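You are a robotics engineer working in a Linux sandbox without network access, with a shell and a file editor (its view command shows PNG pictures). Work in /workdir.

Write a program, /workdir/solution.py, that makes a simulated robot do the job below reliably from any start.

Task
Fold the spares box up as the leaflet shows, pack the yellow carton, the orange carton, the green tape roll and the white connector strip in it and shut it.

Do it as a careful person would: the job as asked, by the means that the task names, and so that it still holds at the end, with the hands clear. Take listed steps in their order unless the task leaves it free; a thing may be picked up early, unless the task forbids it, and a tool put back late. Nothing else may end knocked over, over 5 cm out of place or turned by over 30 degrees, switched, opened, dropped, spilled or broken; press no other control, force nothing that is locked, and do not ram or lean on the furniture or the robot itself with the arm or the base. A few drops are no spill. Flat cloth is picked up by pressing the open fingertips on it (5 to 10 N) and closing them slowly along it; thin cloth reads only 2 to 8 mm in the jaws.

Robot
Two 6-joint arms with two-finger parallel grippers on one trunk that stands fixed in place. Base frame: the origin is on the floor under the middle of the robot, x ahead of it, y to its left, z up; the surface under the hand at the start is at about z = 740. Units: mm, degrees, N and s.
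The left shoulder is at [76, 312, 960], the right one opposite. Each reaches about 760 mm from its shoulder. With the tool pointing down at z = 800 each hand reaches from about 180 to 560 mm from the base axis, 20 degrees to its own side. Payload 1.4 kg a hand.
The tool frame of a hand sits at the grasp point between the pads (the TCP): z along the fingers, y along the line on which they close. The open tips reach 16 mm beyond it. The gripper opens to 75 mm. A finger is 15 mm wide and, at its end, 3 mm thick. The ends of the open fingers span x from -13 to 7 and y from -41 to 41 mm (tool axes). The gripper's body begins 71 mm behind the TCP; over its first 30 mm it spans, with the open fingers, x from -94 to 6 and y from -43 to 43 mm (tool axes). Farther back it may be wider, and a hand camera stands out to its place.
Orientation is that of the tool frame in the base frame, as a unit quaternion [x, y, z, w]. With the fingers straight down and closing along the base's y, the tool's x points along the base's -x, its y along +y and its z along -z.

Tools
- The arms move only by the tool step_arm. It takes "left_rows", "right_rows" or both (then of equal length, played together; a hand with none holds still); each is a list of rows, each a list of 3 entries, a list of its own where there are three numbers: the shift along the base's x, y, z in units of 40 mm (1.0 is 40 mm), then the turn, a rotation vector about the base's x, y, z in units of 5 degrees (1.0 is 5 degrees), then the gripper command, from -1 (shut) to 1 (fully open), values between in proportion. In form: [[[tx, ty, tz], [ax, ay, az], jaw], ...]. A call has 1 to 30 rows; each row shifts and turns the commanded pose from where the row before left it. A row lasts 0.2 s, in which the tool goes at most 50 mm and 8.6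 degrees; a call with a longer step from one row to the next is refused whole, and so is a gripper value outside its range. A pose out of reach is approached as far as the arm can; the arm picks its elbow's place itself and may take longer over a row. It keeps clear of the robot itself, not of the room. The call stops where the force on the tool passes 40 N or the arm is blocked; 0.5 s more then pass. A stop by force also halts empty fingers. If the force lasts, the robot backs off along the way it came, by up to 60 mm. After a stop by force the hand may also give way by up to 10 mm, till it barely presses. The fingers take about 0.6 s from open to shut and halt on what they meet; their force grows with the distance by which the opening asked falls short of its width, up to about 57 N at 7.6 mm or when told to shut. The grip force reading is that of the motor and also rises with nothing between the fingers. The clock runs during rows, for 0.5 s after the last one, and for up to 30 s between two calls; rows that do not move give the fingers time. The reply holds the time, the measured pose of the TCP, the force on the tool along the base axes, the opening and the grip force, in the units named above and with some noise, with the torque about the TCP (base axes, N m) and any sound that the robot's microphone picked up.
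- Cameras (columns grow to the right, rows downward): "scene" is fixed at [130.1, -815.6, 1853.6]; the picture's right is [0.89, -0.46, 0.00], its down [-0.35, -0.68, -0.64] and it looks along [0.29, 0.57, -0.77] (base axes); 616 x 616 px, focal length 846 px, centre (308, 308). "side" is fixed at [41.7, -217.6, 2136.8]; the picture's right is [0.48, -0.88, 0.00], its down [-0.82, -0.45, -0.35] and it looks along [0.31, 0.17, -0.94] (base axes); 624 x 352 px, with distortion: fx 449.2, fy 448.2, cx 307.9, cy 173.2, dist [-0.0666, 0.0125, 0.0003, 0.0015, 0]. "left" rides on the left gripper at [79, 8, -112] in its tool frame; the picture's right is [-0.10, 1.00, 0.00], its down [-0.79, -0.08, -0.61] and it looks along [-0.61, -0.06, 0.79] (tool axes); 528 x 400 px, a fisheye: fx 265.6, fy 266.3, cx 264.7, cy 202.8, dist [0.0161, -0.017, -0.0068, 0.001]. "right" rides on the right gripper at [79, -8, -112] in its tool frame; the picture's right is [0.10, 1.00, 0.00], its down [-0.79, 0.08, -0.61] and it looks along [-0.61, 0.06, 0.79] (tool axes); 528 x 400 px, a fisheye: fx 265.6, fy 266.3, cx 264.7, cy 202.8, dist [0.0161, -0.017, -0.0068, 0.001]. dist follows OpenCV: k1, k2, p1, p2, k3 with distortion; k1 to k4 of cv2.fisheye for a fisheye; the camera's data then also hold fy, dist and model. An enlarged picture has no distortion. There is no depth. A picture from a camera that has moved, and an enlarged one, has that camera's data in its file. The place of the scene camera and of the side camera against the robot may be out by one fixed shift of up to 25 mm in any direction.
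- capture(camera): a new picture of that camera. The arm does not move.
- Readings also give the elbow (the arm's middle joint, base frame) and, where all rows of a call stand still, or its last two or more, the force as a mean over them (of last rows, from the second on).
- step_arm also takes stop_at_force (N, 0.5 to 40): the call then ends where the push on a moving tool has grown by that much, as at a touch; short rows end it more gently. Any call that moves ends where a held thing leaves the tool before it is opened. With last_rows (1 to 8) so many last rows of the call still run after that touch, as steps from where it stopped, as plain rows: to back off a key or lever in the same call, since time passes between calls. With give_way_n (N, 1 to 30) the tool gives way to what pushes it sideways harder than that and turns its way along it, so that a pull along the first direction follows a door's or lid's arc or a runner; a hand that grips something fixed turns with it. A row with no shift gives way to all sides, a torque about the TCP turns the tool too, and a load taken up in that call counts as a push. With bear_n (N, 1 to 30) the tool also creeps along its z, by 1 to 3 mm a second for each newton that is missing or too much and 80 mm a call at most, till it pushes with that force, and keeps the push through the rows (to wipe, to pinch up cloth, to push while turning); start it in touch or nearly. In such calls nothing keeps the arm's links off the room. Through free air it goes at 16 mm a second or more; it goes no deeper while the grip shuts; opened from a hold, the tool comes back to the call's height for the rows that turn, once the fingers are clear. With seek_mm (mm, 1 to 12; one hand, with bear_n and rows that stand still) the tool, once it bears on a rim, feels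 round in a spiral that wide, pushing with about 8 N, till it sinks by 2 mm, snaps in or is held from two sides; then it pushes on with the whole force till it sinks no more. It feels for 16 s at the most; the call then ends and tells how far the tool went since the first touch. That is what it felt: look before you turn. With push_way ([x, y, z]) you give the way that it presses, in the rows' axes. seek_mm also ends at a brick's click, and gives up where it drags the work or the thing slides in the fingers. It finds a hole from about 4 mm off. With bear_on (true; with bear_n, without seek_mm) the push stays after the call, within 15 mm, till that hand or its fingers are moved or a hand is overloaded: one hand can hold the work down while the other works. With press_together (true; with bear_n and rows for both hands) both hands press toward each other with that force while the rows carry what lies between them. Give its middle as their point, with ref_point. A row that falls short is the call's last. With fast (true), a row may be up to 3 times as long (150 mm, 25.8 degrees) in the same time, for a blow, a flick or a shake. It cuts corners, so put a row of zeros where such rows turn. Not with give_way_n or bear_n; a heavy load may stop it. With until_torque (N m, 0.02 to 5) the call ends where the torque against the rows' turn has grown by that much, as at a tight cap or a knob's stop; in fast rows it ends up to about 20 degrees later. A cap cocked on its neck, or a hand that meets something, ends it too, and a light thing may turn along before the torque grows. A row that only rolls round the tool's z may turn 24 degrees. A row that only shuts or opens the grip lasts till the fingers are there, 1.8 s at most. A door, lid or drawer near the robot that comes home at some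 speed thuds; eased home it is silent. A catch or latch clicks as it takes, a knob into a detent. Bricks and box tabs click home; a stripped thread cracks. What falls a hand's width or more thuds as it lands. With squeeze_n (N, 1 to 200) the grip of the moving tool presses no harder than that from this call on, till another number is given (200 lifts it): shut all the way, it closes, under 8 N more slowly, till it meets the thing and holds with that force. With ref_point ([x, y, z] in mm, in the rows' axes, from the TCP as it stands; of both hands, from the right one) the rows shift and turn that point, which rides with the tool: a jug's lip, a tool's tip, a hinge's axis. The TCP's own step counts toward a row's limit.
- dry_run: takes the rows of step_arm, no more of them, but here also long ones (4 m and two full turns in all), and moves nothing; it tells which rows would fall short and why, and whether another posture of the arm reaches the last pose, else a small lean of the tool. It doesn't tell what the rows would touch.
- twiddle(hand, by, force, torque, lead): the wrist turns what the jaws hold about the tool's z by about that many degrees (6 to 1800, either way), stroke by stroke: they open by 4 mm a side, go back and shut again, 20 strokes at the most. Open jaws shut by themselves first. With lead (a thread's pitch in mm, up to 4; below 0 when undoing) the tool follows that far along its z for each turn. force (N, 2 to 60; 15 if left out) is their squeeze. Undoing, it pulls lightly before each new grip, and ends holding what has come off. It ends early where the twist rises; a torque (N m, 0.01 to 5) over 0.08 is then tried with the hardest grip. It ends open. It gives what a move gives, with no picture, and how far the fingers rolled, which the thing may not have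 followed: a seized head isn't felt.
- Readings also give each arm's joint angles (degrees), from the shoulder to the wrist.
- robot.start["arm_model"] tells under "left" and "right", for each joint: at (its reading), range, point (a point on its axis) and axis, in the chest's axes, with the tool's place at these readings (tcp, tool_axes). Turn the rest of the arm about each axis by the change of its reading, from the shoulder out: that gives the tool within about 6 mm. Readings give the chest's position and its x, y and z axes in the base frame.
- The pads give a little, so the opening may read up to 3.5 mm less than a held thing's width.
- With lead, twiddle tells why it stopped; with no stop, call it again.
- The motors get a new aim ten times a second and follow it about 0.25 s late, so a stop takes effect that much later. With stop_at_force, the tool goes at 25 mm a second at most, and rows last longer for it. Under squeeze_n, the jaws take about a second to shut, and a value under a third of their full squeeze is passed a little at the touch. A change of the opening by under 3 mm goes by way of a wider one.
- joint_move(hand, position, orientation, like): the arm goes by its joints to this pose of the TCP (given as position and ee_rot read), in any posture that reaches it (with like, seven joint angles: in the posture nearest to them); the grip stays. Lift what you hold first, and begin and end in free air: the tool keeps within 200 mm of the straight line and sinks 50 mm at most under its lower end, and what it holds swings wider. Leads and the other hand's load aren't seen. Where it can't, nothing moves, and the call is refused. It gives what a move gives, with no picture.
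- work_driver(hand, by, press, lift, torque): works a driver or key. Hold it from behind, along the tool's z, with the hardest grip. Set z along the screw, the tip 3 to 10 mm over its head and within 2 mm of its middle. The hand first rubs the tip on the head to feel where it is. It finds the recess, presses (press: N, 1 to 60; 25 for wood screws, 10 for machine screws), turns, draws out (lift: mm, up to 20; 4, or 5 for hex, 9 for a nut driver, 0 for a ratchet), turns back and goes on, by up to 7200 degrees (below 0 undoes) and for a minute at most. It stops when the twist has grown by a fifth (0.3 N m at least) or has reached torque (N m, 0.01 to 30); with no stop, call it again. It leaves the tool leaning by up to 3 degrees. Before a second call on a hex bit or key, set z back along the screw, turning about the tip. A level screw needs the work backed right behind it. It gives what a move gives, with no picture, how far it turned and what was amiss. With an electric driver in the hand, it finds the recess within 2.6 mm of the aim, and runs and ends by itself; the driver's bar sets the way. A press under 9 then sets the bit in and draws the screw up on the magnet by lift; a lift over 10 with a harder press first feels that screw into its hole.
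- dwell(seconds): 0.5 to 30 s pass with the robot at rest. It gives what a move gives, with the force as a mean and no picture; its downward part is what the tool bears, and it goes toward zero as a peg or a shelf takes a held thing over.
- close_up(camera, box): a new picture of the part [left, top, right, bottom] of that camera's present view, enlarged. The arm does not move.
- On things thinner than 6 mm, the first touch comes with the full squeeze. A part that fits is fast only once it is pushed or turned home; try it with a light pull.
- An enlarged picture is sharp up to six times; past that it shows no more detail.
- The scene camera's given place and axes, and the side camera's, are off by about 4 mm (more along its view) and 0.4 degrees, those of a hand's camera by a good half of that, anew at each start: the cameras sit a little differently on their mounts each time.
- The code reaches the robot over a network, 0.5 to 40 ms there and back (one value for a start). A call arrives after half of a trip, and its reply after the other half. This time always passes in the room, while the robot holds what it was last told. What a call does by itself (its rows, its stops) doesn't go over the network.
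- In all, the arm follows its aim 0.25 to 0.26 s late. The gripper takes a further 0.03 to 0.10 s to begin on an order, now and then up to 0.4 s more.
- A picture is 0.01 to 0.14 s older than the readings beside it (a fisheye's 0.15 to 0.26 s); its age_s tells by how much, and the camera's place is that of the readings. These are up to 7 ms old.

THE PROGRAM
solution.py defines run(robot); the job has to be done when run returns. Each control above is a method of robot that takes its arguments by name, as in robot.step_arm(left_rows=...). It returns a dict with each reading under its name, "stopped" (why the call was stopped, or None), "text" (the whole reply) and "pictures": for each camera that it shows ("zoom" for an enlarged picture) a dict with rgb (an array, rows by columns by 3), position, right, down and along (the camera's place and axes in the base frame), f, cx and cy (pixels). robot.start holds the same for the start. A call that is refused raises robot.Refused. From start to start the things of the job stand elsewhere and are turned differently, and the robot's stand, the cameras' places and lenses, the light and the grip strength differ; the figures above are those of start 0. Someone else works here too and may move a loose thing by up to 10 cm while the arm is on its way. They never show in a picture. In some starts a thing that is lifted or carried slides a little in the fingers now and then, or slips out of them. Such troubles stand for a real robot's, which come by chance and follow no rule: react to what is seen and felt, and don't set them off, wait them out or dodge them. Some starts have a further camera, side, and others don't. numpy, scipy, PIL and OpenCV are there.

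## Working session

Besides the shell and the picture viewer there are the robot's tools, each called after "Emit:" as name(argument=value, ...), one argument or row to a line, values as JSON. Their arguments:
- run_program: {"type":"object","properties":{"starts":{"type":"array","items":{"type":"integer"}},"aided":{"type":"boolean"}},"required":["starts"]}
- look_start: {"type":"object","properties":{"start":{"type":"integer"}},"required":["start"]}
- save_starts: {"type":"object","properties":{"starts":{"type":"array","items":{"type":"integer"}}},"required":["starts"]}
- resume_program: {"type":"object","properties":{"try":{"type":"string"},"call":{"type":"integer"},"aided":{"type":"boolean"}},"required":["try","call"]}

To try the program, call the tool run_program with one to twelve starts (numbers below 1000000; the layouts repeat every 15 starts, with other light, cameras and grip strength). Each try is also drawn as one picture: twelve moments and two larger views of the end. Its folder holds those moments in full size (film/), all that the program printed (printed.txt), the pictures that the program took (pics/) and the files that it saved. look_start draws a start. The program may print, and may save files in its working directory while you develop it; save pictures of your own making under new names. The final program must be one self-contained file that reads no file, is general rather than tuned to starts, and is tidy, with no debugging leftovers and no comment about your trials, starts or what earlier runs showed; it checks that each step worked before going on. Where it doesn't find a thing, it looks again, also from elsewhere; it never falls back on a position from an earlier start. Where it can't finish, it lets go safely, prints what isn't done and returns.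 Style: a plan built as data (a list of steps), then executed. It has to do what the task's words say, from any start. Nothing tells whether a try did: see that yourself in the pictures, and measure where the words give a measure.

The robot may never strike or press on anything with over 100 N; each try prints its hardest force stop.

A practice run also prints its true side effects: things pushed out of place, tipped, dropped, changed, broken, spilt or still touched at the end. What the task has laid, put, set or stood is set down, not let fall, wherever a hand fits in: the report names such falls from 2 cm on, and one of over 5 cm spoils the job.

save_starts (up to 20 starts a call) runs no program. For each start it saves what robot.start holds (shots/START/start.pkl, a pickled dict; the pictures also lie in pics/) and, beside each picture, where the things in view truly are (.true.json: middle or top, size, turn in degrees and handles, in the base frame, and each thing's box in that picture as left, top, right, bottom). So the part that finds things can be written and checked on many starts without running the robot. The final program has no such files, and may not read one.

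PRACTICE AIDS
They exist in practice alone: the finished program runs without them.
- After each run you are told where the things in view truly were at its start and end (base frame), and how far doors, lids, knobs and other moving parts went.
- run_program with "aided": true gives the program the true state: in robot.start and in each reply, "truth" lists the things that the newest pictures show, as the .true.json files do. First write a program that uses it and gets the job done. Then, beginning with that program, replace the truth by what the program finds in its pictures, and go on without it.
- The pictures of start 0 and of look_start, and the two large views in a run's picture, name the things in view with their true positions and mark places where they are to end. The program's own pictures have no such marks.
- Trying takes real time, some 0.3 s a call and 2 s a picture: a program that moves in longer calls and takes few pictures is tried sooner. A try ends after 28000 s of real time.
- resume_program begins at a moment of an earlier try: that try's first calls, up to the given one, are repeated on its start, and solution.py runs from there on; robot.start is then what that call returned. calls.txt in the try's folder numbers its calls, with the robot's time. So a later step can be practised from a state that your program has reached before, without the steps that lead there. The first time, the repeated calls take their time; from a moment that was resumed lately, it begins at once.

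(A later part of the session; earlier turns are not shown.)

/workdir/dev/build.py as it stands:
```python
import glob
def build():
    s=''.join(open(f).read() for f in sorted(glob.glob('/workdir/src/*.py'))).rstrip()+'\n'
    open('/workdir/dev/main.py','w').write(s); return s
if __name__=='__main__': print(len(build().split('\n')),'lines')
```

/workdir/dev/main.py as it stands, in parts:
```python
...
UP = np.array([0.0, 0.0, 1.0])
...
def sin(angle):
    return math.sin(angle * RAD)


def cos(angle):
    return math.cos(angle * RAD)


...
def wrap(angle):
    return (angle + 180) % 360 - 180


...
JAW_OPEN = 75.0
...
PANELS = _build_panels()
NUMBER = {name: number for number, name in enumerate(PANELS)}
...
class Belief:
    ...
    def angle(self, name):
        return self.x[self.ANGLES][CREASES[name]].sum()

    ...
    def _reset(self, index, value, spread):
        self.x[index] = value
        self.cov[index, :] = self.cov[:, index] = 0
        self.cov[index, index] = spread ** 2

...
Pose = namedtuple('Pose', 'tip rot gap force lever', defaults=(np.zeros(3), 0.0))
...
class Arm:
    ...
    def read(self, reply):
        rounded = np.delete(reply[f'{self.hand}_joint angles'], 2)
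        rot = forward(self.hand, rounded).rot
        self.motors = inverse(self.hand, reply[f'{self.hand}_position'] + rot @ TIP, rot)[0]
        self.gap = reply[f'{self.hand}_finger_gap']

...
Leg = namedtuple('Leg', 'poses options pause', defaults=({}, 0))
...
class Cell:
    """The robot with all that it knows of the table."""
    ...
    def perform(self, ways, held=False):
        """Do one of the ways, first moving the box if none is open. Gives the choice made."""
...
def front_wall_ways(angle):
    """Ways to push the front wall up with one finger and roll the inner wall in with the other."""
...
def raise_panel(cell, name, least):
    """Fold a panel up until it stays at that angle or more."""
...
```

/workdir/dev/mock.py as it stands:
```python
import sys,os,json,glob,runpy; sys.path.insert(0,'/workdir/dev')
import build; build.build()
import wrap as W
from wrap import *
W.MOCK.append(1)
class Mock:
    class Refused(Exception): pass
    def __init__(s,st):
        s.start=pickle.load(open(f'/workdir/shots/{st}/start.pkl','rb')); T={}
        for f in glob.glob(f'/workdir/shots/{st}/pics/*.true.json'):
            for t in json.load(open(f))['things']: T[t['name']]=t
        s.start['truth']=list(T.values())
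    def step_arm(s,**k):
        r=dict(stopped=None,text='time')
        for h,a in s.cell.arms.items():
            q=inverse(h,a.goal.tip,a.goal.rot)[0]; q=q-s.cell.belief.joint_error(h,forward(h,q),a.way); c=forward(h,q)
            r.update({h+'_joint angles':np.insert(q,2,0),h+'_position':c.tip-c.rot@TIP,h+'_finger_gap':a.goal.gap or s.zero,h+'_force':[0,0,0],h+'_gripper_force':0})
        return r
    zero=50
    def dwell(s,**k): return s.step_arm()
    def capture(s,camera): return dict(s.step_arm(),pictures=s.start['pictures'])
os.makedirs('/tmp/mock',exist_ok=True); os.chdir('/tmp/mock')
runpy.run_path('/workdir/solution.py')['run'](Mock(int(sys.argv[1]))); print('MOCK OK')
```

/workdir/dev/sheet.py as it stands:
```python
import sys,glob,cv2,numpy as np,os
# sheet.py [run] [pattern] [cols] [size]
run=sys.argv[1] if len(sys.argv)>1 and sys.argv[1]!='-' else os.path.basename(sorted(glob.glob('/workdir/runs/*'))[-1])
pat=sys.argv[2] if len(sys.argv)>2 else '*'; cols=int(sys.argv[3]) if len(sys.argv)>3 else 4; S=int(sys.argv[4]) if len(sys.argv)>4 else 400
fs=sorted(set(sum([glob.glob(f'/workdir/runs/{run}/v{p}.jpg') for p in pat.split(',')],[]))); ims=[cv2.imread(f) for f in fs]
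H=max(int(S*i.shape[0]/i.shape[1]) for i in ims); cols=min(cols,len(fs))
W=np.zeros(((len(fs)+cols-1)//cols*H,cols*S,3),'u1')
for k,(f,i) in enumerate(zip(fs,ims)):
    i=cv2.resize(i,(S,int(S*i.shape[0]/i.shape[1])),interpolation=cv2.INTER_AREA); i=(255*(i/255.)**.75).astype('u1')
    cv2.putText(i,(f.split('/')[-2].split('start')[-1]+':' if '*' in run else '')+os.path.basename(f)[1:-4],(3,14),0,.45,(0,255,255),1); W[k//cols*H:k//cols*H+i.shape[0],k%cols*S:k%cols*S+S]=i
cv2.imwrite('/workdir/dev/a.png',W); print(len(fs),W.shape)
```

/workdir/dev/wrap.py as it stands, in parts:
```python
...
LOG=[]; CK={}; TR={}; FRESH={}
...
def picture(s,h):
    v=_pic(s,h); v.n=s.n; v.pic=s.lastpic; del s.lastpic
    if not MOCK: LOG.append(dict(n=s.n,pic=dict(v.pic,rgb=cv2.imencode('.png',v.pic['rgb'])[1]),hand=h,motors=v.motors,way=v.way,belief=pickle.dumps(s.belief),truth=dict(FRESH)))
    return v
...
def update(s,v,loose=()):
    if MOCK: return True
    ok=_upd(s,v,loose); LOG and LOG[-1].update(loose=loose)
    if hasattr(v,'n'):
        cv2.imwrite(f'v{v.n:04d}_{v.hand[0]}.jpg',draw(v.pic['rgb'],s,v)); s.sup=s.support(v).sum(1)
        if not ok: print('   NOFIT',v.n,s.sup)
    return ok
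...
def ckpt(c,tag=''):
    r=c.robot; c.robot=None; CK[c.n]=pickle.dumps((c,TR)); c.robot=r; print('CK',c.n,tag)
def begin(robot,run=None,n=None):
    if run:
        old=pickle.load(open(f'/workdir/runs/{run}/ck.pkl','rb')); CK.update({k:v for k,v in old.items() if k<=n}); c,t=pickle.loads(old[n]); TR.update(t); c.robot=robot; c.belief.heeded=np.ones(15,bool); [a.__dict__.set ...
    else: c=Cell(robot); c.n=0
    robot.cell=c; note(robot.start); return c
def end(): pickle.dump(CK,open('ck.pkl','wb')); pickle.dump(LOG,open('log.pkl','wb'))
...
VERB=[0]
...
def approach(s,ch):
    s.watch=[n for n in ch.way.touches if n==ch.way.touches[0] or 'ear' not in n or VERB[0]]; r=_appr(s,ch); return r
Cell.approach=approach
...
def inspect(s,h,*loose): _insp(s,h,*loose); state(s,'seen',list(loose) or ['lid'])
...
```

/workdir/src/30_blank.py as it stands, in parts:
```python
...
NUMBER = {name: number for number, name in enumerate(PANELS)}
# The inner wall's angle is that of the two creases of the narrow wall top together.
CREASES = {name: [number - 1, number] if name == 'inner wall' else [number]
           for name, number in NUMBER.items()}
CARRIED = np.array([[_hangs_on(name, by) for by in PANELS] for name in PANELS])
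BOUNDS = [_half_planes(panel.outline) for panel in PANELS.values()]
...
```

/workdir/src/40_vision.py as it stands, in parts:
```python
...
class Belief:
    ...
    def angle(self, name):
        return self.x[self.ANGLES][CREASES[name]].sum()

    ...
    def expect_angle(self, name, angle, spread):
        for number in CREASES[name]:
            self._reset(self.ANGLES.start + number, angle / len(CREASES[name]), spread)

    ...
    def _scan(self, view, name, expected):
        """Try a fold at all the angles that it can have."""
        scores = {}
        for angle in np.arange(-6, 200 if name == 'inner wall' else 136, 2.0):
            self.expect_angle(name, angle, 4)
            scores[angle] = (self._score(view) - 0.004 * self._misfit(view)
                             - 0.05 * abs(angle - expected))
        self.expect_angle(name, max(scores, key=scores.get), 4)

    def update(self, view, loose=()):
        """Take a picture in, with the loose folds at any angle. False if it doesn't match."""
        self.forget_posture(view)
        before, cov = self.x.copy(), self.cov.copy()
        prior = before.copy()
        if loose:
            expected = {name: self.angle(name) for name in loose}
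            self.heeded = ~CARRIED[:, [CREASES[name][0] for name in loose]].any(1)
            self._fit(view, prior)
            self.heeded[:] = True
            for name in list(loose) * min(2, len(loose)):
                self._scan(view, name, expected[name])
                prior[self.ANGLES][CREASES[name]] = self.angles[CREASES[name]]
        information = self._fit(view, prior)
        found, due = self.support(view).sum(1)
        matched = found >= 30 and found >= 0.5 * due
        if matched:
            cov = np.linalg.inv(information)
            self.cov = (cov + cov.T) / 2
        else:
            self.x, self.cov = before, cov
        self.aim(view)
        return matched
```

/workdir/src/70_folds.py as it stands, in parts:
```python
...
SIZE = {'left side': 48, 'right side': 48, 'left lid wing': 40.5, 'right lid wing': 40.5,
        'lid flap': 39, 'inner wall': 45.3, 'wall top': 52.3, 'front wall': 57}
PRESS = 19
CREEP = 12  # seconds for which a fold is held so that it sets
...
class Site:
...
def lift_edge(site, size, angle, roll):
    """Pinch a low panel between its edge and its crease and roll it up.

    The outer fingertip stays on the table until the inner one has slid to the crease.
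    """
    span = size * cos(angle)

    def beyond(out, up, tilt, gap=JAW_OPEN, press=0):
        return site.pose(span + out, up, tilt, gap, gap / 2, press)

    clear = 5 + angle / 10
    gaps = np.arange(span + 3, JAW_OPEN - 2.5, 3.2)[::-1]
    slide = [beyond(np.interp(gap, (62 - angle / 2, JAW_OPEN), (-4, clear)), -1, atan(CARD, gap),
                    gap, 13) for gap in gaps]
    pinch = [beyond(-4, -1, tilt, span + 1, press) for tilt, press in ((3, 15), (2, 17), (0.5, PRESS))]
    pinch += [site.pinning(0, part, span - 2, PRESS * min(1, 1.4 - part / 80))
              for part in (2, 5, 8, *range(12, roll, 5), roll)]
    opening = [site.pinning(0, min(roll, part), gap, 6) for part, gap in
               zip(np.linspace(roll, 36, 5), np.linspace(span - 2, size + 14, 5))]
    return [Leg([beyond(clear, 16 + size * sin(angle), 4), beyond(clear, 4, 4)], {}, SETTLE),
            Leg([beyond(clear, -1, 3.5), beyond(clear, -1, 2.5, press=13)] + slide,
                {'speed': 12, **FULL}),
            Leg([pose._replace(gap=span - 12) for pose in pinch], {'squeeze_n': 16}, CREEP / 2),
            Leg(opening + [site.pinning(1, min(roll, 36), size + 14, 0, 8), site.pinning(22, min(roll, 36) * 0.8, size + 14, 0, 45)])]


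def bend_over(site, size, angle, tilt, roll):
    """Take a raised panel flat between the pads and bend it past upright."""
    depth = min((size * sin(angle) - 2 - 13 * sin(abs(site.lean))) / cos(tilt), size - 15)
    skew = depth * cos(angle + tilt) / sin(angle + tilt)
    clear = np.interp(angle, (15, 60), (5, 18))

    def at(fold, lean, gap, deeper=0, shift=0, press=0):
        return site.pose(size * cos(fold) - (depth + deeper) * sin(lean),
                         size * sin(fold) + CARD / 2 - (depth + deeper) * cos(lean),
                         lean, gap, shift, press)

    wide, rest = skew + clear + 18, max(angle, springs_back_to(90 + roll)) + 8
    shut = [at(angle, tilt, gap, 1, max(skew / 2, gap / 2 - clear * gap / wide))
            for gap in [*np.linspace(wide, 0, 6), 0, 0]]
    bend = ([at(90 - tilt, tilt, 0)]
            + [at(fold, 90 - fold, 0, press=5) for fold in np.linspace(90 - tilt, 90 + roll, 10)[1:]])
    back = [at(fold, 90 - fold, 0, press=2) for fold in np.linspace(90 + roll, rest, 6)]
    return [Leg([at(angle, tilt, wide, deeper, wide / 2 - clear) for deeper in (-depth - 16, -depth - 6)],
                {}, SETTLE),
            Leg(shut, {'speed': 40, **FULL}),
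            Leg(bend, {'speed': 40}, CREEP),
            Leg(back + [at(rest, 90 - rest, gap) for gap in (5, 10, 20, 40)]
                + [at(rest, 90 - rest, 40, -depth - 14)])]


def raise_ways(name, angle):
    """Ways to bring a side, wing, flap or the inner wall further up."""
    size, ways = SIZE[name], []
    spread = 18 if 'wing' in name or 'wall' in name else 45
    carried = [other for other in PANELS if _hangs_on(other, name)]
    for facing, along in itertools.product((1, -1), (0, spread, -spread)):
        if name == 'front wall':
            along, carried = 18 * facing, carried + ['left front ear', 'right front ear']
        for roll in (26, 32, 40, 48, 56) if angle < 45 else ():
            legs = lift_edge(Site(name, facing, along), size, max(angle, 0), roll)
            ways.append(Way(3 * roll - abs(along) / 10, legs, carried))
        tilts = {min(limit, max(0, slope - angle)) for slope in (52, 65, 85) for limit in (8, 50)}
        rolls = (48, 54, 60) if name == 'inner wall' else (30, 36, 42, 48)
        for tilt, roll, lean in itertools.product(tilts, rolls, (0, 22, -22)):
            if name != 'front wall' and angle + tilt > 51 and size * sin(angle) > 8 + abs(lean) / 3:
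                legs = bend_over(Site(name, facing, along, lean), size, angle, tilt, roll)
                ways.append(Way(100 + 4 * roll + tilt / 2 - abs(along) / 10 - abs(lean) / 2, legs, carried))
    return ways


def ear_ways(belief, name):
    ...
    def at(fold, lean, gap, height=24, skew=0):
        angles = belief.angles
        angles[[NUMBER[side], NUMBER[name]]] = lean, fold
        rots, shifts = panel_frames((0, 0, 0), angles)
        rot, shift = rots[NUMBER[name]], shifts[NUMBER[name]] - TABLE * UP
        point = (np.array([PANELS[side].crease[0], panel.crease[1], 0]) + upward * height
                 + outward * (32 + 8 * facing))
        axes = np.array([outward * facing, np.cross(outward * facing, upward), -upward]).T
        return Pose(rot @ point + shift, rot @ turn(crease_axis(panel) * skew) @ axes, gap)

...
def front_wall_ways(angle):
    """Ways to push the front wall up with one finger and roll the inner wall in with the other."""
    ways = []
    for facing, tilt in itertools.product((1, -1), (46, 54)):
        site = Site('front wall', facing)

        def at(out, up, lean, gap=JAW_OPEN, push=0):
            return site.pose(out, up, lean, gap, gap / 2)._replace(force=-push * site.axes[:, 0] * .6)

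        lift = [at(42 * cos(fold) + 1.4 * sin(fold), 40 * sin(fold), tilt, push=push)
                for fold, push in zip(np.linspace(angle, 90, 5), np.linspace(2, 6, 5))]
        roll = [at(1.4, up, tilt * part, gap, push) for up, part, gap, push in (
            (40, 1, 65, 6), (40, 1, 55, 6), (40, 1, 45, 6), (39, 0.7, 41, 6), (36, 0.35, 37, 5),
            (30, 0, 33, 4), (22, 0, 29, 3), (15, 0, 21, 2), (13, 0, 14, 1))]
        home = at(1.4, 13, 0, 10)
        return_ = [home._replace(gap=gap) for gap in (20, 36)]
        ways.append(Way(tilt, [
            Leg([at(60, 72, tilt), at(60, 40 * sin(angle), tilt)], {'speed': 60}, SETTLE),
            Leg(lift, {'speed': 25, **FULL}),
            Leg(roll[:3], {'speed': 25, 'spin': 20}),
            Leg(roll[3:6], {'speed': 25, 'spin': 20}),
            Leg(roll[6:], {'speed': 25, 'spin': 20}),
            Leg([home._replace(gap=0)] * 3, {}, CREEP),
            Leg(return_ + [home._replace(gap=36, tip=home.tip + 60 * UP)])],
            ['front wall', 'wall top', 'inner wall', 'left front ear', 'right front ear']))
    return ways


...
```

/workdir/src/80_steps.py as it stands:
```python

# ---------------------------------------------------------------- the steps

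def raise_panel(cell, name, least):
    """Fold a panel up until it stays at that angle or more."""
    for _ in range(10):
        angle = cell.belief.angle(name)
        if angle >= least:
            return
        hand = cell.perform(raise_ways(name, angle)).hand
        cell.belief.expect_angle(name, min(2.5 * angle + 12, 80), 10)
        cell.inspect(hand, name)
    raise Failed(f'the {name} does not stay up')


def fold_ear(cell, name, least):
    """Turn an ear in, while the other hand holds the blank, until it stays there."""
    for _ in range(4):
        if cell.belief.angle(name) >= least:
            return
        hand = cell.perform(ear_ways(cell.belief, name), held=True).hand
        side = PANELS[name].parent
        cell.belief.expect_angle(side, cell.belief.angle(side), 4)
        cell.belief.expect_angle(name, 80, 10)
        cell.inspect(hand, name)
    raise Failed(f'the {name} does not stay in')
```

Emit:
resume_program(
  try="052_start14",
  call=224,
  aided=true,
)

```text
start 14: the program crashed; ended at 644 s after 40 calls; force stops 0; side effects: none; picture: runs/053_start14/film.png
truly, at the start (base frame, mm): spares box middle [443.0, -263.0, 741.0], turned -14.0 degrees; yellow carton middle [357.0, 113.0, 749.0], turned 131.0 degrees; spares box inside top [443.0, -261.0, 743.0], turned -14.0 degrees; orange carton middle [723.0, 91.0, 749.0], turned -16.0 degrees; green tape roll middle [465.0, 114.0, 749.0], turned 155.0 degrees; white connector strip middle [542.0, 188.0, 748.0], turned -163.0 degrees; brass thumb nut middle [355.0, 515.0, 747.0], turned -90.0 degrees; spares box left side middle [335.0, -236.0, 741.0], turned to 0.0 degrees (shut 90.0, open 0.0); rusty burr middle [355.0, 425.0, 755.0], turned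 -90.0 degrees; ring burr middle [355.0, 590.0, 752.0], turned -90.0 degrees; coffee grinder middle [495.0, 515.0, 808.0], turned -90.0 degrees; spares box left back ear middle [361.0, -134.0, 741.0], turned to 0.0 degrees (shut 90.0, open 0.0); spares box back wall middle [468.0, -160.0, 741.0], turned to -0.0 degrees (shut 90.0, open 0.0); spares box left front ear middle [309.0, -341.0, 741.0], turned to -0.0 degrees (shut 90.0, open 0.0); spares box front wall middle [417.0, -366.0, 741.0], turned to -0.0 degrees (shut 90.0, open 0.0); new burr middle [400.0, 355.0, 755.0], turned -90.0 degrees
truly, at the end (base frame, mm): spares box middle [474.0, -274.0, 742.0], turned -14.0 degrees; yellow carton middle [357.0, 113.0, 749.0], turned 131.0 degrees; spares box inside top [475.0, -272.0, 743.0], turned -14.0 degrees; orange carton middle [723.0, 91.0, 749.0], turned -16.0 degrees; green tape roll middle [465.0, 114.0, 749.0], turned 155.0 degrees; white connector strip middle [542.0, 188.0, 748.0], turned -163.0 degrees; spares box left side middle [385.0, -251.0, 765.0], turned to 77.2 degrees (shut 90.0, open 0.0); spares box right side middle [562.0, -296.0, 765.0], turned to 80.2 degrees (shut 90.0, open 0.0); spares box left back ear middle [431.0, -178.0, 771.0], turned to 82.5 degrees (shut 90.0, open 0.0); spares box left front ear middle [392.0, -337.0, 771.0], turned to 82.4 degrees (shut 90.0, open 0.0); spares box right front ear middle [514.0, -369.0, 770.0], turned to 82.7 degrees (shut 90.0, open 0.0); spares box right back ear middle [557.0, -209.0, 770.0], turned to 78.7 degrees (shut 90.0, open 0.0); spares box inner wall middle [444.0, -391.0, 787.0], turned to 86.8 degrees (shut 90.0, open 0.0); spares box front wall middle [448.0, -374.0,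 752.0], turned to 25.3 degrees (shut 90.0, open 0.0); spares box back wall middle [501.0, -171.0, 742.0], turned to -0.0 degrees (shut 90.0, open 0.0); spares box wall top middle [442.0, -398.0, 764.0], turned to 1.5 degrees (shut 90.0, open 0.0)
truly, parts that move: spares box left side turns from 90 (shut) to 0 (open) degrees: 0 at the start, 0 to 77.4 on the way, 77.2 at the end; spares box left back ear turns from 90 (shut) to 0 (open) degrees: 0 at the start, 0 to 83.4 on the way, 82.5 at the end; spares box back wall turns from 90 (shut) to 0 (open) degrees: -0 at the start, -1.3 to -0 on the way, -0 at the end; spares box left front ear turns from 90 (shut) to 0 (open) degrees: -0 at the start, -0 to 83.3 on the way, 82.4 at the end; spares box front wall turns from 90 (shut) to 0 (open) degrees: -0 at the start, -0.2 to 49.7 on the way, 25.3 at the end; spares box lid turns from 90 (shut) to 0 (open) degrees: 1 at the start, 0.9 to 1 on the way, 0.9 at the end; spares box lid flap turns from 90 (shut) to 0 (open) degrees: 0.5 at the start, 0.5 to 0.5 on the way, 0.5 at the end; spares box right back ear turns from 90 (shut) to 0 (open) degrees: 79.6 at the start, 78.7 to 79.6 on the way, 78.7 at the end
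[ 0.   0.2 41.3 41.2 -0.1  0.1  0.1 78.6 89.2 79.7 -0.1 76.3 79.3 84.3 -0. ]
238   r g62 fw0 wt3 iw98 | g52 fw49 wt5 iw101 | g72 fw25 wt2 iw87
240 seen 473,-274,-15 /474,-274,-14 t0 fw=10/25 [144. 219.]
   NOFIT 242 [ 28. 132.]
244 seen 476,-278,-15 /474,-274,-14 t0 l=0/? [217. 304.]
   NOFIT 246 [ 48. 126.]
248 seen 475,-278,-15 /474,-274,-14 t0 l=0/? [207. 297.]
   NOFIT 250 [ 47. 131.]
252 seen 474,-278,-15 /474,-274,-14 t0 l=0/? [212. 300.]
   NOFIT 254 [ 51. 129.]
256 seen 475,-278,-15 /474,-274,-14 t0 l=0/? [213. 307.]
   NOFIT 258 [ 52. 132.]
260 seen 475,-278,-15 /474,-274,-14 t0 l=0/? [211. 305.]
   NOFIT 262 [ 50. 137.]
264 seen 475,-278,-15 /474,-274,-14 t0 l=0/? [212. 305.]
Traceback (most recent call last):
  File "solution.py", line 8, in run
    raise_panel(c,'front wall',42); ckpt(c); VERB[0]=130
    ~~~~~~~~~~~^^^^^^^^^^^^^^^^^^^
  File "/workdir/dev/main.py", line 1178, in raise_panel
    hand = cell.perform(raise_ways(name, angle)).hand
           ~~~~~~~~~~~~^^^^^^^^^^^^^^^^^^^^^^^^^
  File "/workdir/dev/main.py", line 957, in perform
    raise Failed('the box does not come within reach')
main.Failed: the box does not come within reach
```

```bash
cd /workdir && python3 dev/sheet.py - '022*,0240*,0242*,0244*' 2 700
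```

```text
4 (1060, 1400, 3)
```

View /workdir/dev/a.png

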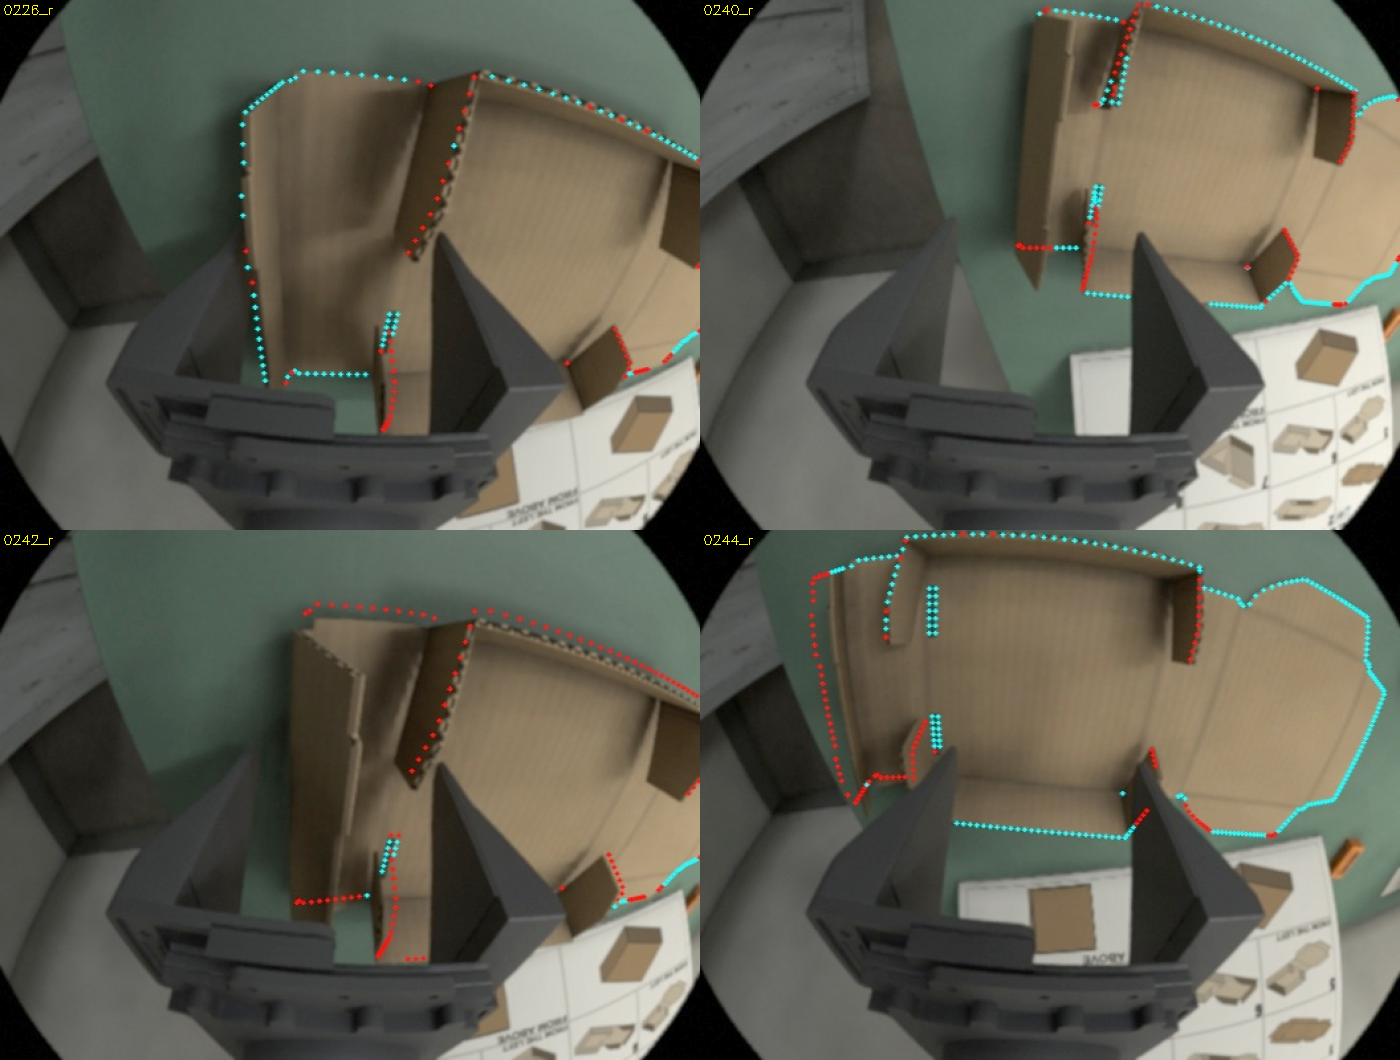

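```bash
cd /workdir && cat >> dev/wrap.py <<'E'
def sync(c,sp=1.5):
    if MOCK: return
    for n in list(PANELS)[1:]:
        if n in FRESH: c.belief._reset(6+NUMBER[n],FRESH[n]['now'],sp)
def cheat():
    def look(s,h,loose=()):
        v=s.picture(h); sync(s); LOG and LOG[-1].update(all=dict(TR)); s.belief.update(v); LOG and LOG[-1].update(loose=loose); return True
    Cell.look=look
E
cat > solution.py <<'E'
import sys
sys.path.insert(0,'/workdir/dev')
from wrap import *
def run(robot):
  c=begin(robot,'052_start14',224); B=c.belief; cheat()
  try:
    raise_panel(c,'front wall',40); ckpt(c); VERB[0]=130
    c.perform(front_wall_ways(min(55,B.angle('front wall'))),True); print(c.clicks)
    c.inspect('right'); ckpt(c)
  finally: end()
E
python3 dev/mock.py 14 | tail -1
```

```text
MOCK OK
```

Emit:
resume_program(
  try="052_start14",
  call=224,
  aided=true,
)

```text
start 14: the program ran to its end; ended at 693 s after 57 calls; force stops 0; side effects: sb box lid is still touched; picture: runs/054_start14/film.png
truly, at the start (base frame, mm): spares box middle [443.0, -263.0, 741.0], turned -14.0 degrees; yellow carton middle [357.0, 113.0, 749.0], turned 131.0 degrees; spares box inside top [443.0, -261.0, 743.0], turned -14.0 degrees; orange carton middle [723.0, 91.0, 749.0], turned -16.0 degrees; green tape roll middle [465.0, 114.0, 749.0], turned 155.0 degrees; white connector strip middle [542.0, 188.0, 748.0], turned -163.0 degrees; brass thumb nut middle [355.0, 515.0, 747.0], turned -90.0 degrees; spares box left side middle [335.0, -236.0, 741.0], turned to 0.0 degrees (shut 90.0, open 0.0); rusty burr middle [355.0, 425.0, 755.0], turned -90.0 degrees; ring burr middle [355.0, 590.0, 752.0], turned -90.0 degrees; coffee grinder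 middle [495.0, 515.0, 808.0], turned -90.0 degrees; spares box left back ear middle [361.0, -134.0, 741.0], turned to 0.0 degrees (shut 90.0, open 0.0); spares box back wall middle [468.0, -160.0, 741.0], turned to -0.0 degrees (shut 90.0, open 0.0); spares box left front ear middle [309.0, -341.0, 741.0], turned to -0.0 degrees (shut 90.0, open 0.0); spares box front wall middle [417.0, -366.0, 741.0], turned to -0.0 degrees (shut 90.0, open 0.0); new burr middle [400.0, 355.0, 755.0], turned -90.0 degrees
truly, at the end (base frame, mm): spares box middle [476.0, -274.0, 741.0], turned -14.0 degrees; yellow carton middle [357.0, 113.0, 749.0], turned 131.0 degrees; spares box inside top [476.0, -272.0, 743.0], turned -14.0 degrees; orange carton middle [723.0, 91.0, 749.0], turned -16.0 degrees; green tape roll middle [465.0, 114.0, 749.0], turned 155.0 degrees; white connector strip middle [542.0, 188.0, 748.0], turned -163.0 degrees; spares box lid middle [527.0, -74.0, 741.0], turned to 0.0 degrees (shut 90.0, open 0.0); spares box lid flap middle [550.0, 19.0, 742.0], turned to 0.4 degrees (shut 90.0, open 0.0); spares box left lid wing middle [430.0, -46.0, 742.0], turned to 0.2 degrees (shut 90.0, open 0.0); spares box right lid wing middle [625.0, -96.0, 742.0], turned to 0.4 degrees (shut 90.0, open 0.0); spares box inner wall middle [452.0, -368.0, 800.0], turned to 87.1 degrees (shut 90.0, open 0.0); spares box back wall middle [502.0, -171.0, 741.0], turned to -0.0 degrees (shut 90.0, open 0.0); spares box left side middle [387.0, -251.0, 765.0], turned to 77.7 degrees (shut 90.0, open 0.0); spares box left back ear middle [432.0, -178.0, 771.0], turned to 82.3 degrees (shut 90.0, open 0.0); spares box right side middle [563.0, -296.0, 765.0], turned to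 80.3 degrees (shut 90.0, open 0.0); spares box left front ear middle [394.0, -337.0, 771.0], turned to 83.5 degrees (shut 90.0, open 0.0)
truly, parts that move: spares box left side turns from 90 (shut) to 0 (open) degrees: 0 at the start, 0 to 80 on the way, 77.7 at the end; spares box left back ear turns from 90 (shut) to 0 (open) degrees: 0 at the start, 0 to 82.6 on the way, 82.3 at the end; spares box back wall turns from 90 (shut) to 0 (open) degrees: -0 at the start, -0.5 to 0.1 on the way, -0 at the end; spares box left front ear turns from 90 (shut) to 0 (open) degrees: -0 at the start, -0 to 96.3 on the way, 83.5 at the end; spares box front wall turns from 90 (shut) to 0 (open) degrees: -0 at the start, -0 to 91.6 on the way, 51.4 at the end; spares box inner wall turns from 90 (shut) to 0 (open) degrees: 86.6 at the start, 81.7 to 108.5 on the way, 87.1 at the end; spares box wall top turns from 90 (shut) to 0 (open) degrees: 1.5 at the start, 0.2 to 5.5 on the way, 1.5 at the end; spares box right front ear turns from 90 (shut) to 0 (open) degrees: 83 at the start, 82.5 to 96.5 on the way, 83.1 at the end
238   r g62 fw0 wt2 iw99 | g51 fw49 wt6 iw101 | g71 fw22 wt2 iw87
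240 seen 473,-275,-15 /474,-275,-14 t0 fw=22/22 [136. 227.]
254   r g57 fw24 wt1 iw87 | g43 fw80 wt1 iw87 | g71 fw45 wt1 iw87
256 seen 473,-274,-15 /475,-274,-14 t0 fw=46/45 [160. 218.]
CK 256 
279   r g75(-4,-1,-5) fw85 wt1 iw84 lfe92 rfe88 | g46(-3,3,-1) fw86 wt0 iw82 lfe89 rfe89 | g35(-1,4,21) fw92 wt4 iw88 lfe96 rfe96 | g15(-3,3,39) fw90 wt3 iw93 lfe94 rfe94 | g0(-2,-4,40) fw86 wt4 iw98 lfe89 rfe89 | g36(0,-2,-4) fw51 wt2 iw88 lfe84 rfe83
0
281 seen 476,-277,-15 /476,-274,-14 t0 l=0/0 [226. 288.]
CK 281
```

```bash
cd /workdir && python3 dev/sheet.py - '02[6-7]*sleg' 4 450
```

```text
7 (900, 1800, 3)
```

View /workdir/dev/a.png

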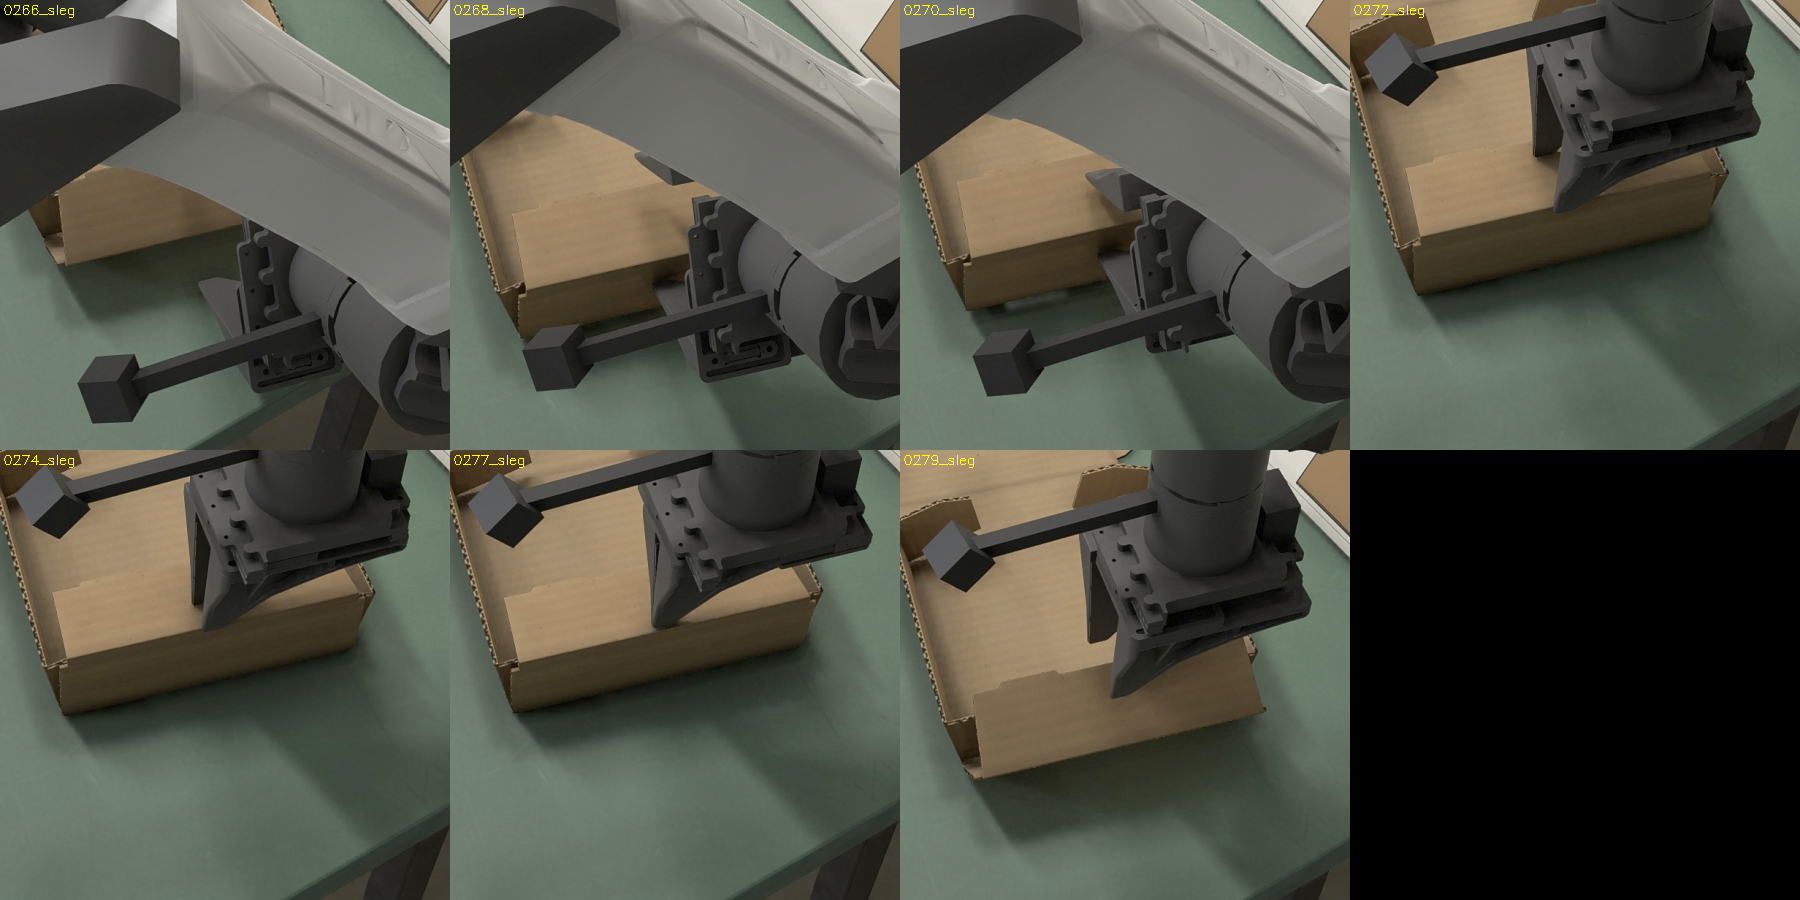

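```bash
cd /workdir && python3 - <<'E'
p='src/70_folds.py'; s=open(p).read()
a=s.index("        def at(out, up, lean, gap=JAW_OPEN, push=0):"); b=s.index("        home = at(")
s=s[:a]+'''        def at(out, up, lean, gap=JAW_OPEN, push=0, press=0):
            pose = site.pose(out, up, lean, gap, gap / 2, press, -gap / 2)
            return pose._replace(force=pose.force - push * site.axes[:, 0])

        lift = [at(42 * cos(fold) + 1.4 * sin(fold), 40 * sin(fold), tilt, push=push)
                for fold, push in zip(np.linspace(angle, 90, 5), np.linspace(1, 4, 5))]
        roll = [at(1.4, up, tilt * part, *rest) for up, part, *rest in (
            (40, 1, 65, 4), (40, 1, 55, 4), (40, 1, 45, 4), (37, 0.7, 42, 4, 3), (33, 0.4, 38, 4, 10),
            (28, 0.1, 35, 3, 17), (21, 0, 31, 2, 20), (15, 0, 26, 1, 16), (13, 0, 20, 1, 10))]
'''+s[b:]
s=s.replace("home = at(1.4, 13, 0, 10)","home = at(1.4, 12, 0, 10)")
open(p,'w').write(s)
E
cat > solution.py <<'E'
import sys
sys.path.insert(0,'/workdir/dev')
from wrap import *
def run(robot):
  c=begin(robot,'054_start14',256); B=c.belief; cheat()
  try:
    VERB[0]=130
    c.perform(front_wall_ways(min(55,B.angle('front wall'))),True); print(c.clicks)
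    c.inspect('right'); ckpt(c)
  finally: end()
E
python3 dev/mock.py 14 | tail -1
```

```text
MOCK OK
```

Emit:
resume_program(
  try="054_start14",
  call=256,
  aided=true,
)

```text
start 14: the program ran to its end; ended at 694 s after 25 calls; force stops 0; side effects: sb box lid is still touched; picture: runs/055_start14/film.png
truly, at the start (base frame, mm): spares box middle [443.0, -263.0, 741.0], turned -14.0 degrees; yellow carton middle [357.0, 113.0, 749.0], turned 131.0 degrees; spares box inside top [443.0, -261.0, 743.0], turned -14.0 degrees; orange carton middle [723.0, 91.0, 749.0], turned -16.0 degrees; green tape roll middle [465.0, 114.0, 749.0], turned 155.0 degrees; white connector strip middle [542.0, 188.0, 748.0], turned -163.0 degrees; brass thumb nut middle [355.0, 515.0, 747.0], turned -90.0 degrees; spares box left side middle [335.0, -236.0, 741.0], turned to 0.0 degrees (shut 90.0, open 0.0); rusty burr middle [355.0, 425.0, 755.0], turned -90.0 degrees; ring burr middle [355.0, 590.0, 752.0], turned -90.0 degrees; coffee grinder middle [495.0, 515.0, 808.0], turned -90.0 degrees; spares box left back ear middle [361.0, -134.0, 741.0], turned to 0.0 degrees (shut 90.0, open 0.0); spares box back wall middle [468.0, -160.0, 741.0], turned to -0.0 degrees (shut 90.0, open 0.0); spares box left front ear middle [309.0, -341.0, 741.0], turned to -0.0 degrees (shut 90.0, open 0.0); spares box front wall middle [417.0, -366.0, 741.0], turned to -0.0 degrees (shut 90.0, open 0.0); new burr middle [400.0, 355.0, 755.0], turned -90.0 degrees
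truly, at the end (base frame, mm): spares box middle [475.0, -274.0, 742.0], turned -14.0 degrees; yellow carton middle [357.0, 113.0, 749.0], turned 131.0 degrees; spares box inside top [476.0, -272.0, 743.0], turned -14.0 degrees; orange carton middle [723.0, 91.0, 749.0], turned -16.0 degrees; green tape roll middle [465.0, 114.0, 749.0], turned 155.0 degrees; white connector strip middle [542.0, 188.0, 748.0], turned -163.0 degrees; spares box lid middle [526.0, -74.0, 741.0], turned to 0.0 degrees (shut 90.0, open 0.0); spares box lid flap middle [550.0, 19.0, 742.0], turned to 0.4 degrees (shut 90.0, open 0.0); spares box left lid wing middle [430.0, -46.0, 742.0], turned to 0.2 degrees (shut 90.0, open 0.0); spares box right lid wing middle [624.0, -96.0, 742.0], turned to 0.4 degrees (shut 90.0, open 0.0); spares box inner wall middle [453.0, -360.0, 793.0], turned to 82.7 degrees (shut 90.0, open 0.0); spares box back wall middle [501.0, -171.0, 741.0], turned to -0.0 degrees (shut 90.0, open 0.0); spares box left side middle [388.0, -252.0, 765.0], turned to 81.6 degrees (shut 90.0, open 0.0); spares box left back ear middle [434.0, -179.0, 769.0], turned to 82.3 degrees (shut 90.0, open 0.0); spares box right side middle [563.0, -296.0, 765.0], turned to 81.9 degrees (shut 90.0, open 0.0); spares box left front ear middle [396.0, -337.0, 770.0], turned to 83.9 degrees (shut 90.0, open 0.0)
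truly, parts that move: spares box left side turns from 90 (shut) to 0 (open) degrees: 0 at the start, 0 to 87.8 on the way, 81.6 at the end; spares box left back ear turns from 90 (shut) to 0 (open) degrees: 0 at the start, 0 to 82.6 on the way, 82.3 at the end; spares box back wall turns from 90 (shut) to 0 (open) degrees: -0 at the start, -0.5 to 0.1 on the way, -0 at the end; spares box left front ear turns from 90 (shut) to 0 (open) degrees: -0 at the start, -0 to 96.7 on the way, 83.9 at the end; spares box front wall turns from 90 (shut) to 0 (open) degrees: -0 at the start, -0 to 91.5 on the way, 52.2 at the end; spares box inner wall turns from 90 (shut) to 0 (open) degrees: 86.6 at the start, 82 to 122.4 on the way, 82.7 at the end; spares box wall top turns from 90 (shut) to 0 (open) degrees: 1.5 at the start, 0.2 to 56.3 on the way, 28.9 at the end; spares box right front ear turns from 90 (shut) to 0 (open) degrees: 83 at the start, 82.5 to 96.5 on the way, 83.1 at the end
279   r g74(-4,-2,-5) fw82 wt1 iw85 lfe89 rfe88 | g45(-2,2,1) fw83 wt0 iw82 lfe88 rfe88 | g38(-1,-1,15) fw92 wt6 iw92 lfe97 rfe96 | g25(-4,2,19) fw90 wt15 iw119 lfe90 rfe90 | g8(-4,-1,20) fw91 wt56 iw122 lfe90 rfe90 | g36(1,-2,-4) fw52 wt29 iw83 lfe84 rfe83
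0
281 seen 476,-277,-15 /475,-274,-14 t0 l=0/0 [201. 292.]
CK 281
```

```bash
cd /workdir && python3 - <<'E'
p='src/70_folds.py'; s=open(p).read()
s=s.replace("Leg([pose._replace(gap=span - 12) for pose in pinch], {'squeeze_n': 16}, CREEP / 2),","Leg([pose._replace(gap=span - (12 if i > 7 or angle > 15 else 2)) for i, pose in enumerate(pinch)],\n                {'squeeze_n': 16}, CREEP / 2),")
s=s.replace("'front wall': 57}","'front wall': 52}").replace("if name == 'inner wall' else (30","if name == 'wall top' else (30")
open(p,'w').write(s)
p='src/30_blank.py'; s=open(p).read()
a=s.index("# The inner wall's angle"); b=s.index("CARRIED =")
s=s[:a]+s[b:]; open(p,'w').write(s)
p='src/40_vision.py'; s=open(p).read()
s=s.replace("self.x[self.ANGLES][CREASES[name]].sum()","self.x[self.ANGLES][NUMBER[name]]")
s=s.replace("""        for number in CREASES[name]:
            self._reset(self.ANGLES.start + number, angle / len(CREASES[name]), spread)""","""        self._reset(self.ANGLES.start + NUMBER[name], angle, spread)""")
s=s.replace("200 if name == 'inner wall' else 136","136").replace("CREASES[name][0]","NUMBER[name]").replace("CREASES[name]","NUMBER[name]")
open(p,'w').write(s)
E
cat > solution.py <<'E'
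import sys
sys.path.insert(0,'/workdir/dev')
from wrap import *
def run(robot):
  c=begin(robot,'051_start14',162); B=c.belief; cheat()
  try:
    raise_panel(c,'wall top',72); ckpt(c)
    raise_panel(c,'front wall',40); ckpt(c)
    VERB[0]=130
    c.perform(front_wall_ways(min(55,B.angle('front wall'))),True); print(c.clicks)
    c.inspect('right'); ckpt(c)
  finally: end()
E
sed -i 's/for _ in range(10):/for _ in range(6):/' src/80_steps.py; python3 dev/mock.py 14 | tail -1
```

```text
MOCK OK
```

Emit:
resume_program(
  try="051_start14",
  call=162,
  aided=true,
)

```text
start 14: the program crashed; ended at 635 s after 100 calls; force stops 0; side effects: none; picture: runs/056_start14/film.png
truly, at the start (base frame, mm): spares box middle [443.0, -263.0, 741.0], turned -14.0 degrees; yellow carton middle [357.0, 113.0, 749.0], turned 131.0 degrees; spares box inside top [443.0, -261.0, 743.0], turned -14.0 degrees; orange carton middle [723.0, 91.0, 749.0], turned -16.0 degrees; green tape roll middle [465.0, 114.0, 749.0], turned 155.0 degrees; white connector strip middle [542.0, 188.0, 748.0], turned -163.0 degrees; brass thumb nut middle [355.0, 515.0, 747.0], turned -90.0 degrees; spares box left side middle [335.0, -236.0, 741.0], turned to 0.0 degrees (shut 90.0, open 0.0); rusty burr middle [355.0, 425.0, 755.0], turned -90.0 degrees; ring burr middle [355.0, 590.0, 752.0], turned -90.0 degrees; coffee grinder middle [495.0, 515.0, 808.0], turned -90.0 degrees; spares box left back ear middle [361.0, -134.0, 741.0], turned to 0.0 degrees (shut 90.0, open 0.0); spares box back wall middle [468.0, -160.0, 741.0], turned to -0.0 degrees (shut 90.0, open 0.0); spares box left front ear middle [309.0, -341.0, 741.0], turned to -0.0 degrees (shut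 90.0, open 0.0); spares box front wall middle [417.0, -366.0, 741.0], turned to -0.0 degrees (shut 90.0, open 0.0); new burr middle [400.0, 355.0, 755.0], turned -90.0 degrees
truly, at the end (base frame, mm): spares box middle [453.0, -280.0, 741.0], turned -6.0 degrees; yellow carton middle [357.0, 113.0, 749.0], turned 131.0 degrees; spares box inside top [453.0, -278.0, 743.0], turned -6.0 degrees; orange carton middle [723.0, 91.0, 749.0], turned -16.0 degrees; green tape roll middle [465.0, 114.0, 749.0], turned 155.0 degrees; white connector strip middle [542.0, 188.0, 748.0], turned -163.0 degrees; spares box inner wall middle [437.0, -430.0, 761.0], turned to 45.6 degrees (shut 90.0, open 0.0); spares box left front ear middle [381.0, -355.0, 771.0], turned to 82.3 degrees (shut 90.0, open 0.0); spares box wall top middle [439.0, -412.0, 742.0], turned to 5.5 degrees (shut 90.0, open 0.0); spares box front wall middle [442.0, -385.0, 741.0], turned to -0.0 degrees (shut 90.0, open 0.0); spares box right front ear middle [513.0, -368.0, 775.0], turned to 83.2 degrees (shut 90.0, open 0.0); spares box left side middle [361.0, -271.0, 765.0], turned to 77.2 degrees (shut 90.0, open 0.0); spares box right side middle [548.0, -289.0, 764.0], turned to 66.6 degrees (shut 90.0, open 0.0); rusty burr middle [355.0, 425.0, 755.0], turned -90.0 degrees; spares box left back ear middle [395.0, -192.0, 771.0], turned to 82.3 degrees (shut 90.0, open 0.0); new burr middle [400.0, 355.0, 755.0], turned -90.0 degrees
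truly, parts that move: spares box left side turns from 90 (shut) to 0 (open) degrees: 0 at the start, 0 to 77.4 on the way, 77.2 at the end; spares box left back ear turns from 90 (shut) to 0 (open) degrees: 0 at the start, 0 to 83.4 on the way, 82.3 at the end; spares box back wall turns from 90 (shut) to 0 (open) degrees: -0 at the start, -1.3 to -0 on the way, -0 at the end; spares box left front ear turns from 90 (shut) to 0 (open) degrees: -0 at the start, -0 to 83.3 on the way, 82.3 at the end; spares box front wall turns from 90 (shut) to 0 (open) degrees: -0 at the start, -0.3 to 0.6 on the way, -0 at the end; spares box lid turns from 90 (shut) to 0 (open) degrees: 1 at the start, 0.9 to 1 on the way, 0.9 at the end; spares box lid flap turns from 90 (shut) to 0 (open) degrees: 0.5 at the start, 0.5 to 0.5 on the way, 0.5 at the end; spares box right back ear turns from 90 (shut) to 0 (open) degrees: 79.6 at the start, 78.5 to 79.6 on the way, 78.5 at the end
180   r g57 wt1 iw0 | g43 wt11 iw26 | g67 wt2 iw10
182 seen 459,-269,-13 /457,-267,-12 t0 wt=3/2 [169. 224.]
196   r g57 wt3 iw11 | g47 wt9 iw43 | g66 wt3 iw21
198 seen 455,-264,-13 /457,-263,-12 t0 wt=3/3 [170. 226.]
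212   r g56 wt8 iw30 | g40 wt12 iw58 | g66 wt4 iw30
214 seen 458,-263,-11 /459,-263,-10 t0 wt=4/4 [171. 226.]
228   r g55 wt6 iw35 | g40 wt14 iw70 | g66 wt6 iw39
230 seen 455,-268,-10 /456,-268,-9 t0 wt=5/6 [170. 227.]
244   r g55 wt6 iw40 | g39 wt12 iw76 | g66 wt6 iw43
246 seen 452,-273,-8 /454,-274,-7 t0 wt=5/6 [163. 229.]
260   r g55 wt5 iw43 | g39 wt13 iw80 | g67 wt6 iw46
262 seen 453,-281,-6 /453,-280,-6 t0 wt=5/6 [169. 229.]
Traceback (most recent call last):
  File "solution.py", line 7, in run
    raise_panel(c,'wall top',72); ckpt(c)
    ~~~~~~~~~~~^^^^^^^^^^^^^^^^^
  File "/workdir/dev/main.py", line 1179, in raise_panel
    raise Failed(f'the {name} does not stay up')
main.Failed: the wall top does not stay up
```

```bash
cd /workdir && cp /tmp/src_old1/30_blank.py /tmp/src_old1/40_vision.py src/ && python3 - <<'E'
p='src/70_folds.py'; s=open(p).read()
s=s.replace("Leg([pose._replace(gap=span - (12 if i > 7 or angle > 15 else 2)) for i, pose in enumerate(pinch)],\n                {'squeeze_n': 16}, CREEP / 2),","Leg([pose._replace(gap=span - 12) for pose in pinch], {'squeeze_n': 16}, CREEP / 2),")
s=s.replace(" 'wall top': 52.3,","").replace("'front wall': 52}","'front wall': 56}").replace("if name == 'wall top' else (30","if name == 'inner wall' else (30")
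s=s.replace("def bend_over(site, size, angle, tilt, roll):","def bend_over(site, size, angle, tilt, roll, lift):")
s=s.replace("""    back = [at(fold, 90 - fold, 0, press=2) for fold in np.linspace(90 + roll, rest, 6)]
""","""    back = [at(fold, 90 - fold, 0, press=2) for fold in np.linspace(90 + roll, rest, 6)]
    if lift:
        bend, back = ([Pose(pose.tip + lift * UP, pose.rot, 0) for pose in poses] for poses in (bend, back))
""")
s=s.replace("size, angle, tilt, roll)\n                ways","size, angle, tilt, roll,\n                                 14 * (name == 'inner wall'))\n                ways")
s=s.replace("Leg([home._replace(gap=0)] * 3, {}, CREEP),","Leg([at(1.4, 10, 0, gap, 0, 8) for gap in (16, 16, 12.5, 12.5)], {}, 2),\n            Leg([at(1.4, 10, 0, 10, 0, 8)._replace(gap=0)] * 3, {}, 3),")
open(p,'w').write(s)
E
sed -i "s/'wall top',72/'inner wall',68/; s/^  try:/  try:\n    VERB[0]=1/" solution.py; python3 - <<'E'
p='/workdir/dev/wrap.py'; s=open(p).read()
s=s.replace("or VERB[0]]; r=_appr","or VERB[0]>1]; s.watch=s.watch+['wall top','front wall']*(s.watch==['inner wall'])+['left side','right side']*(VERB[0]>0); r=_appr")
open(p,'w').write(s)
E
python3 dev/mock.py 14 | tail -1
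```

```text
MOCK OK
```

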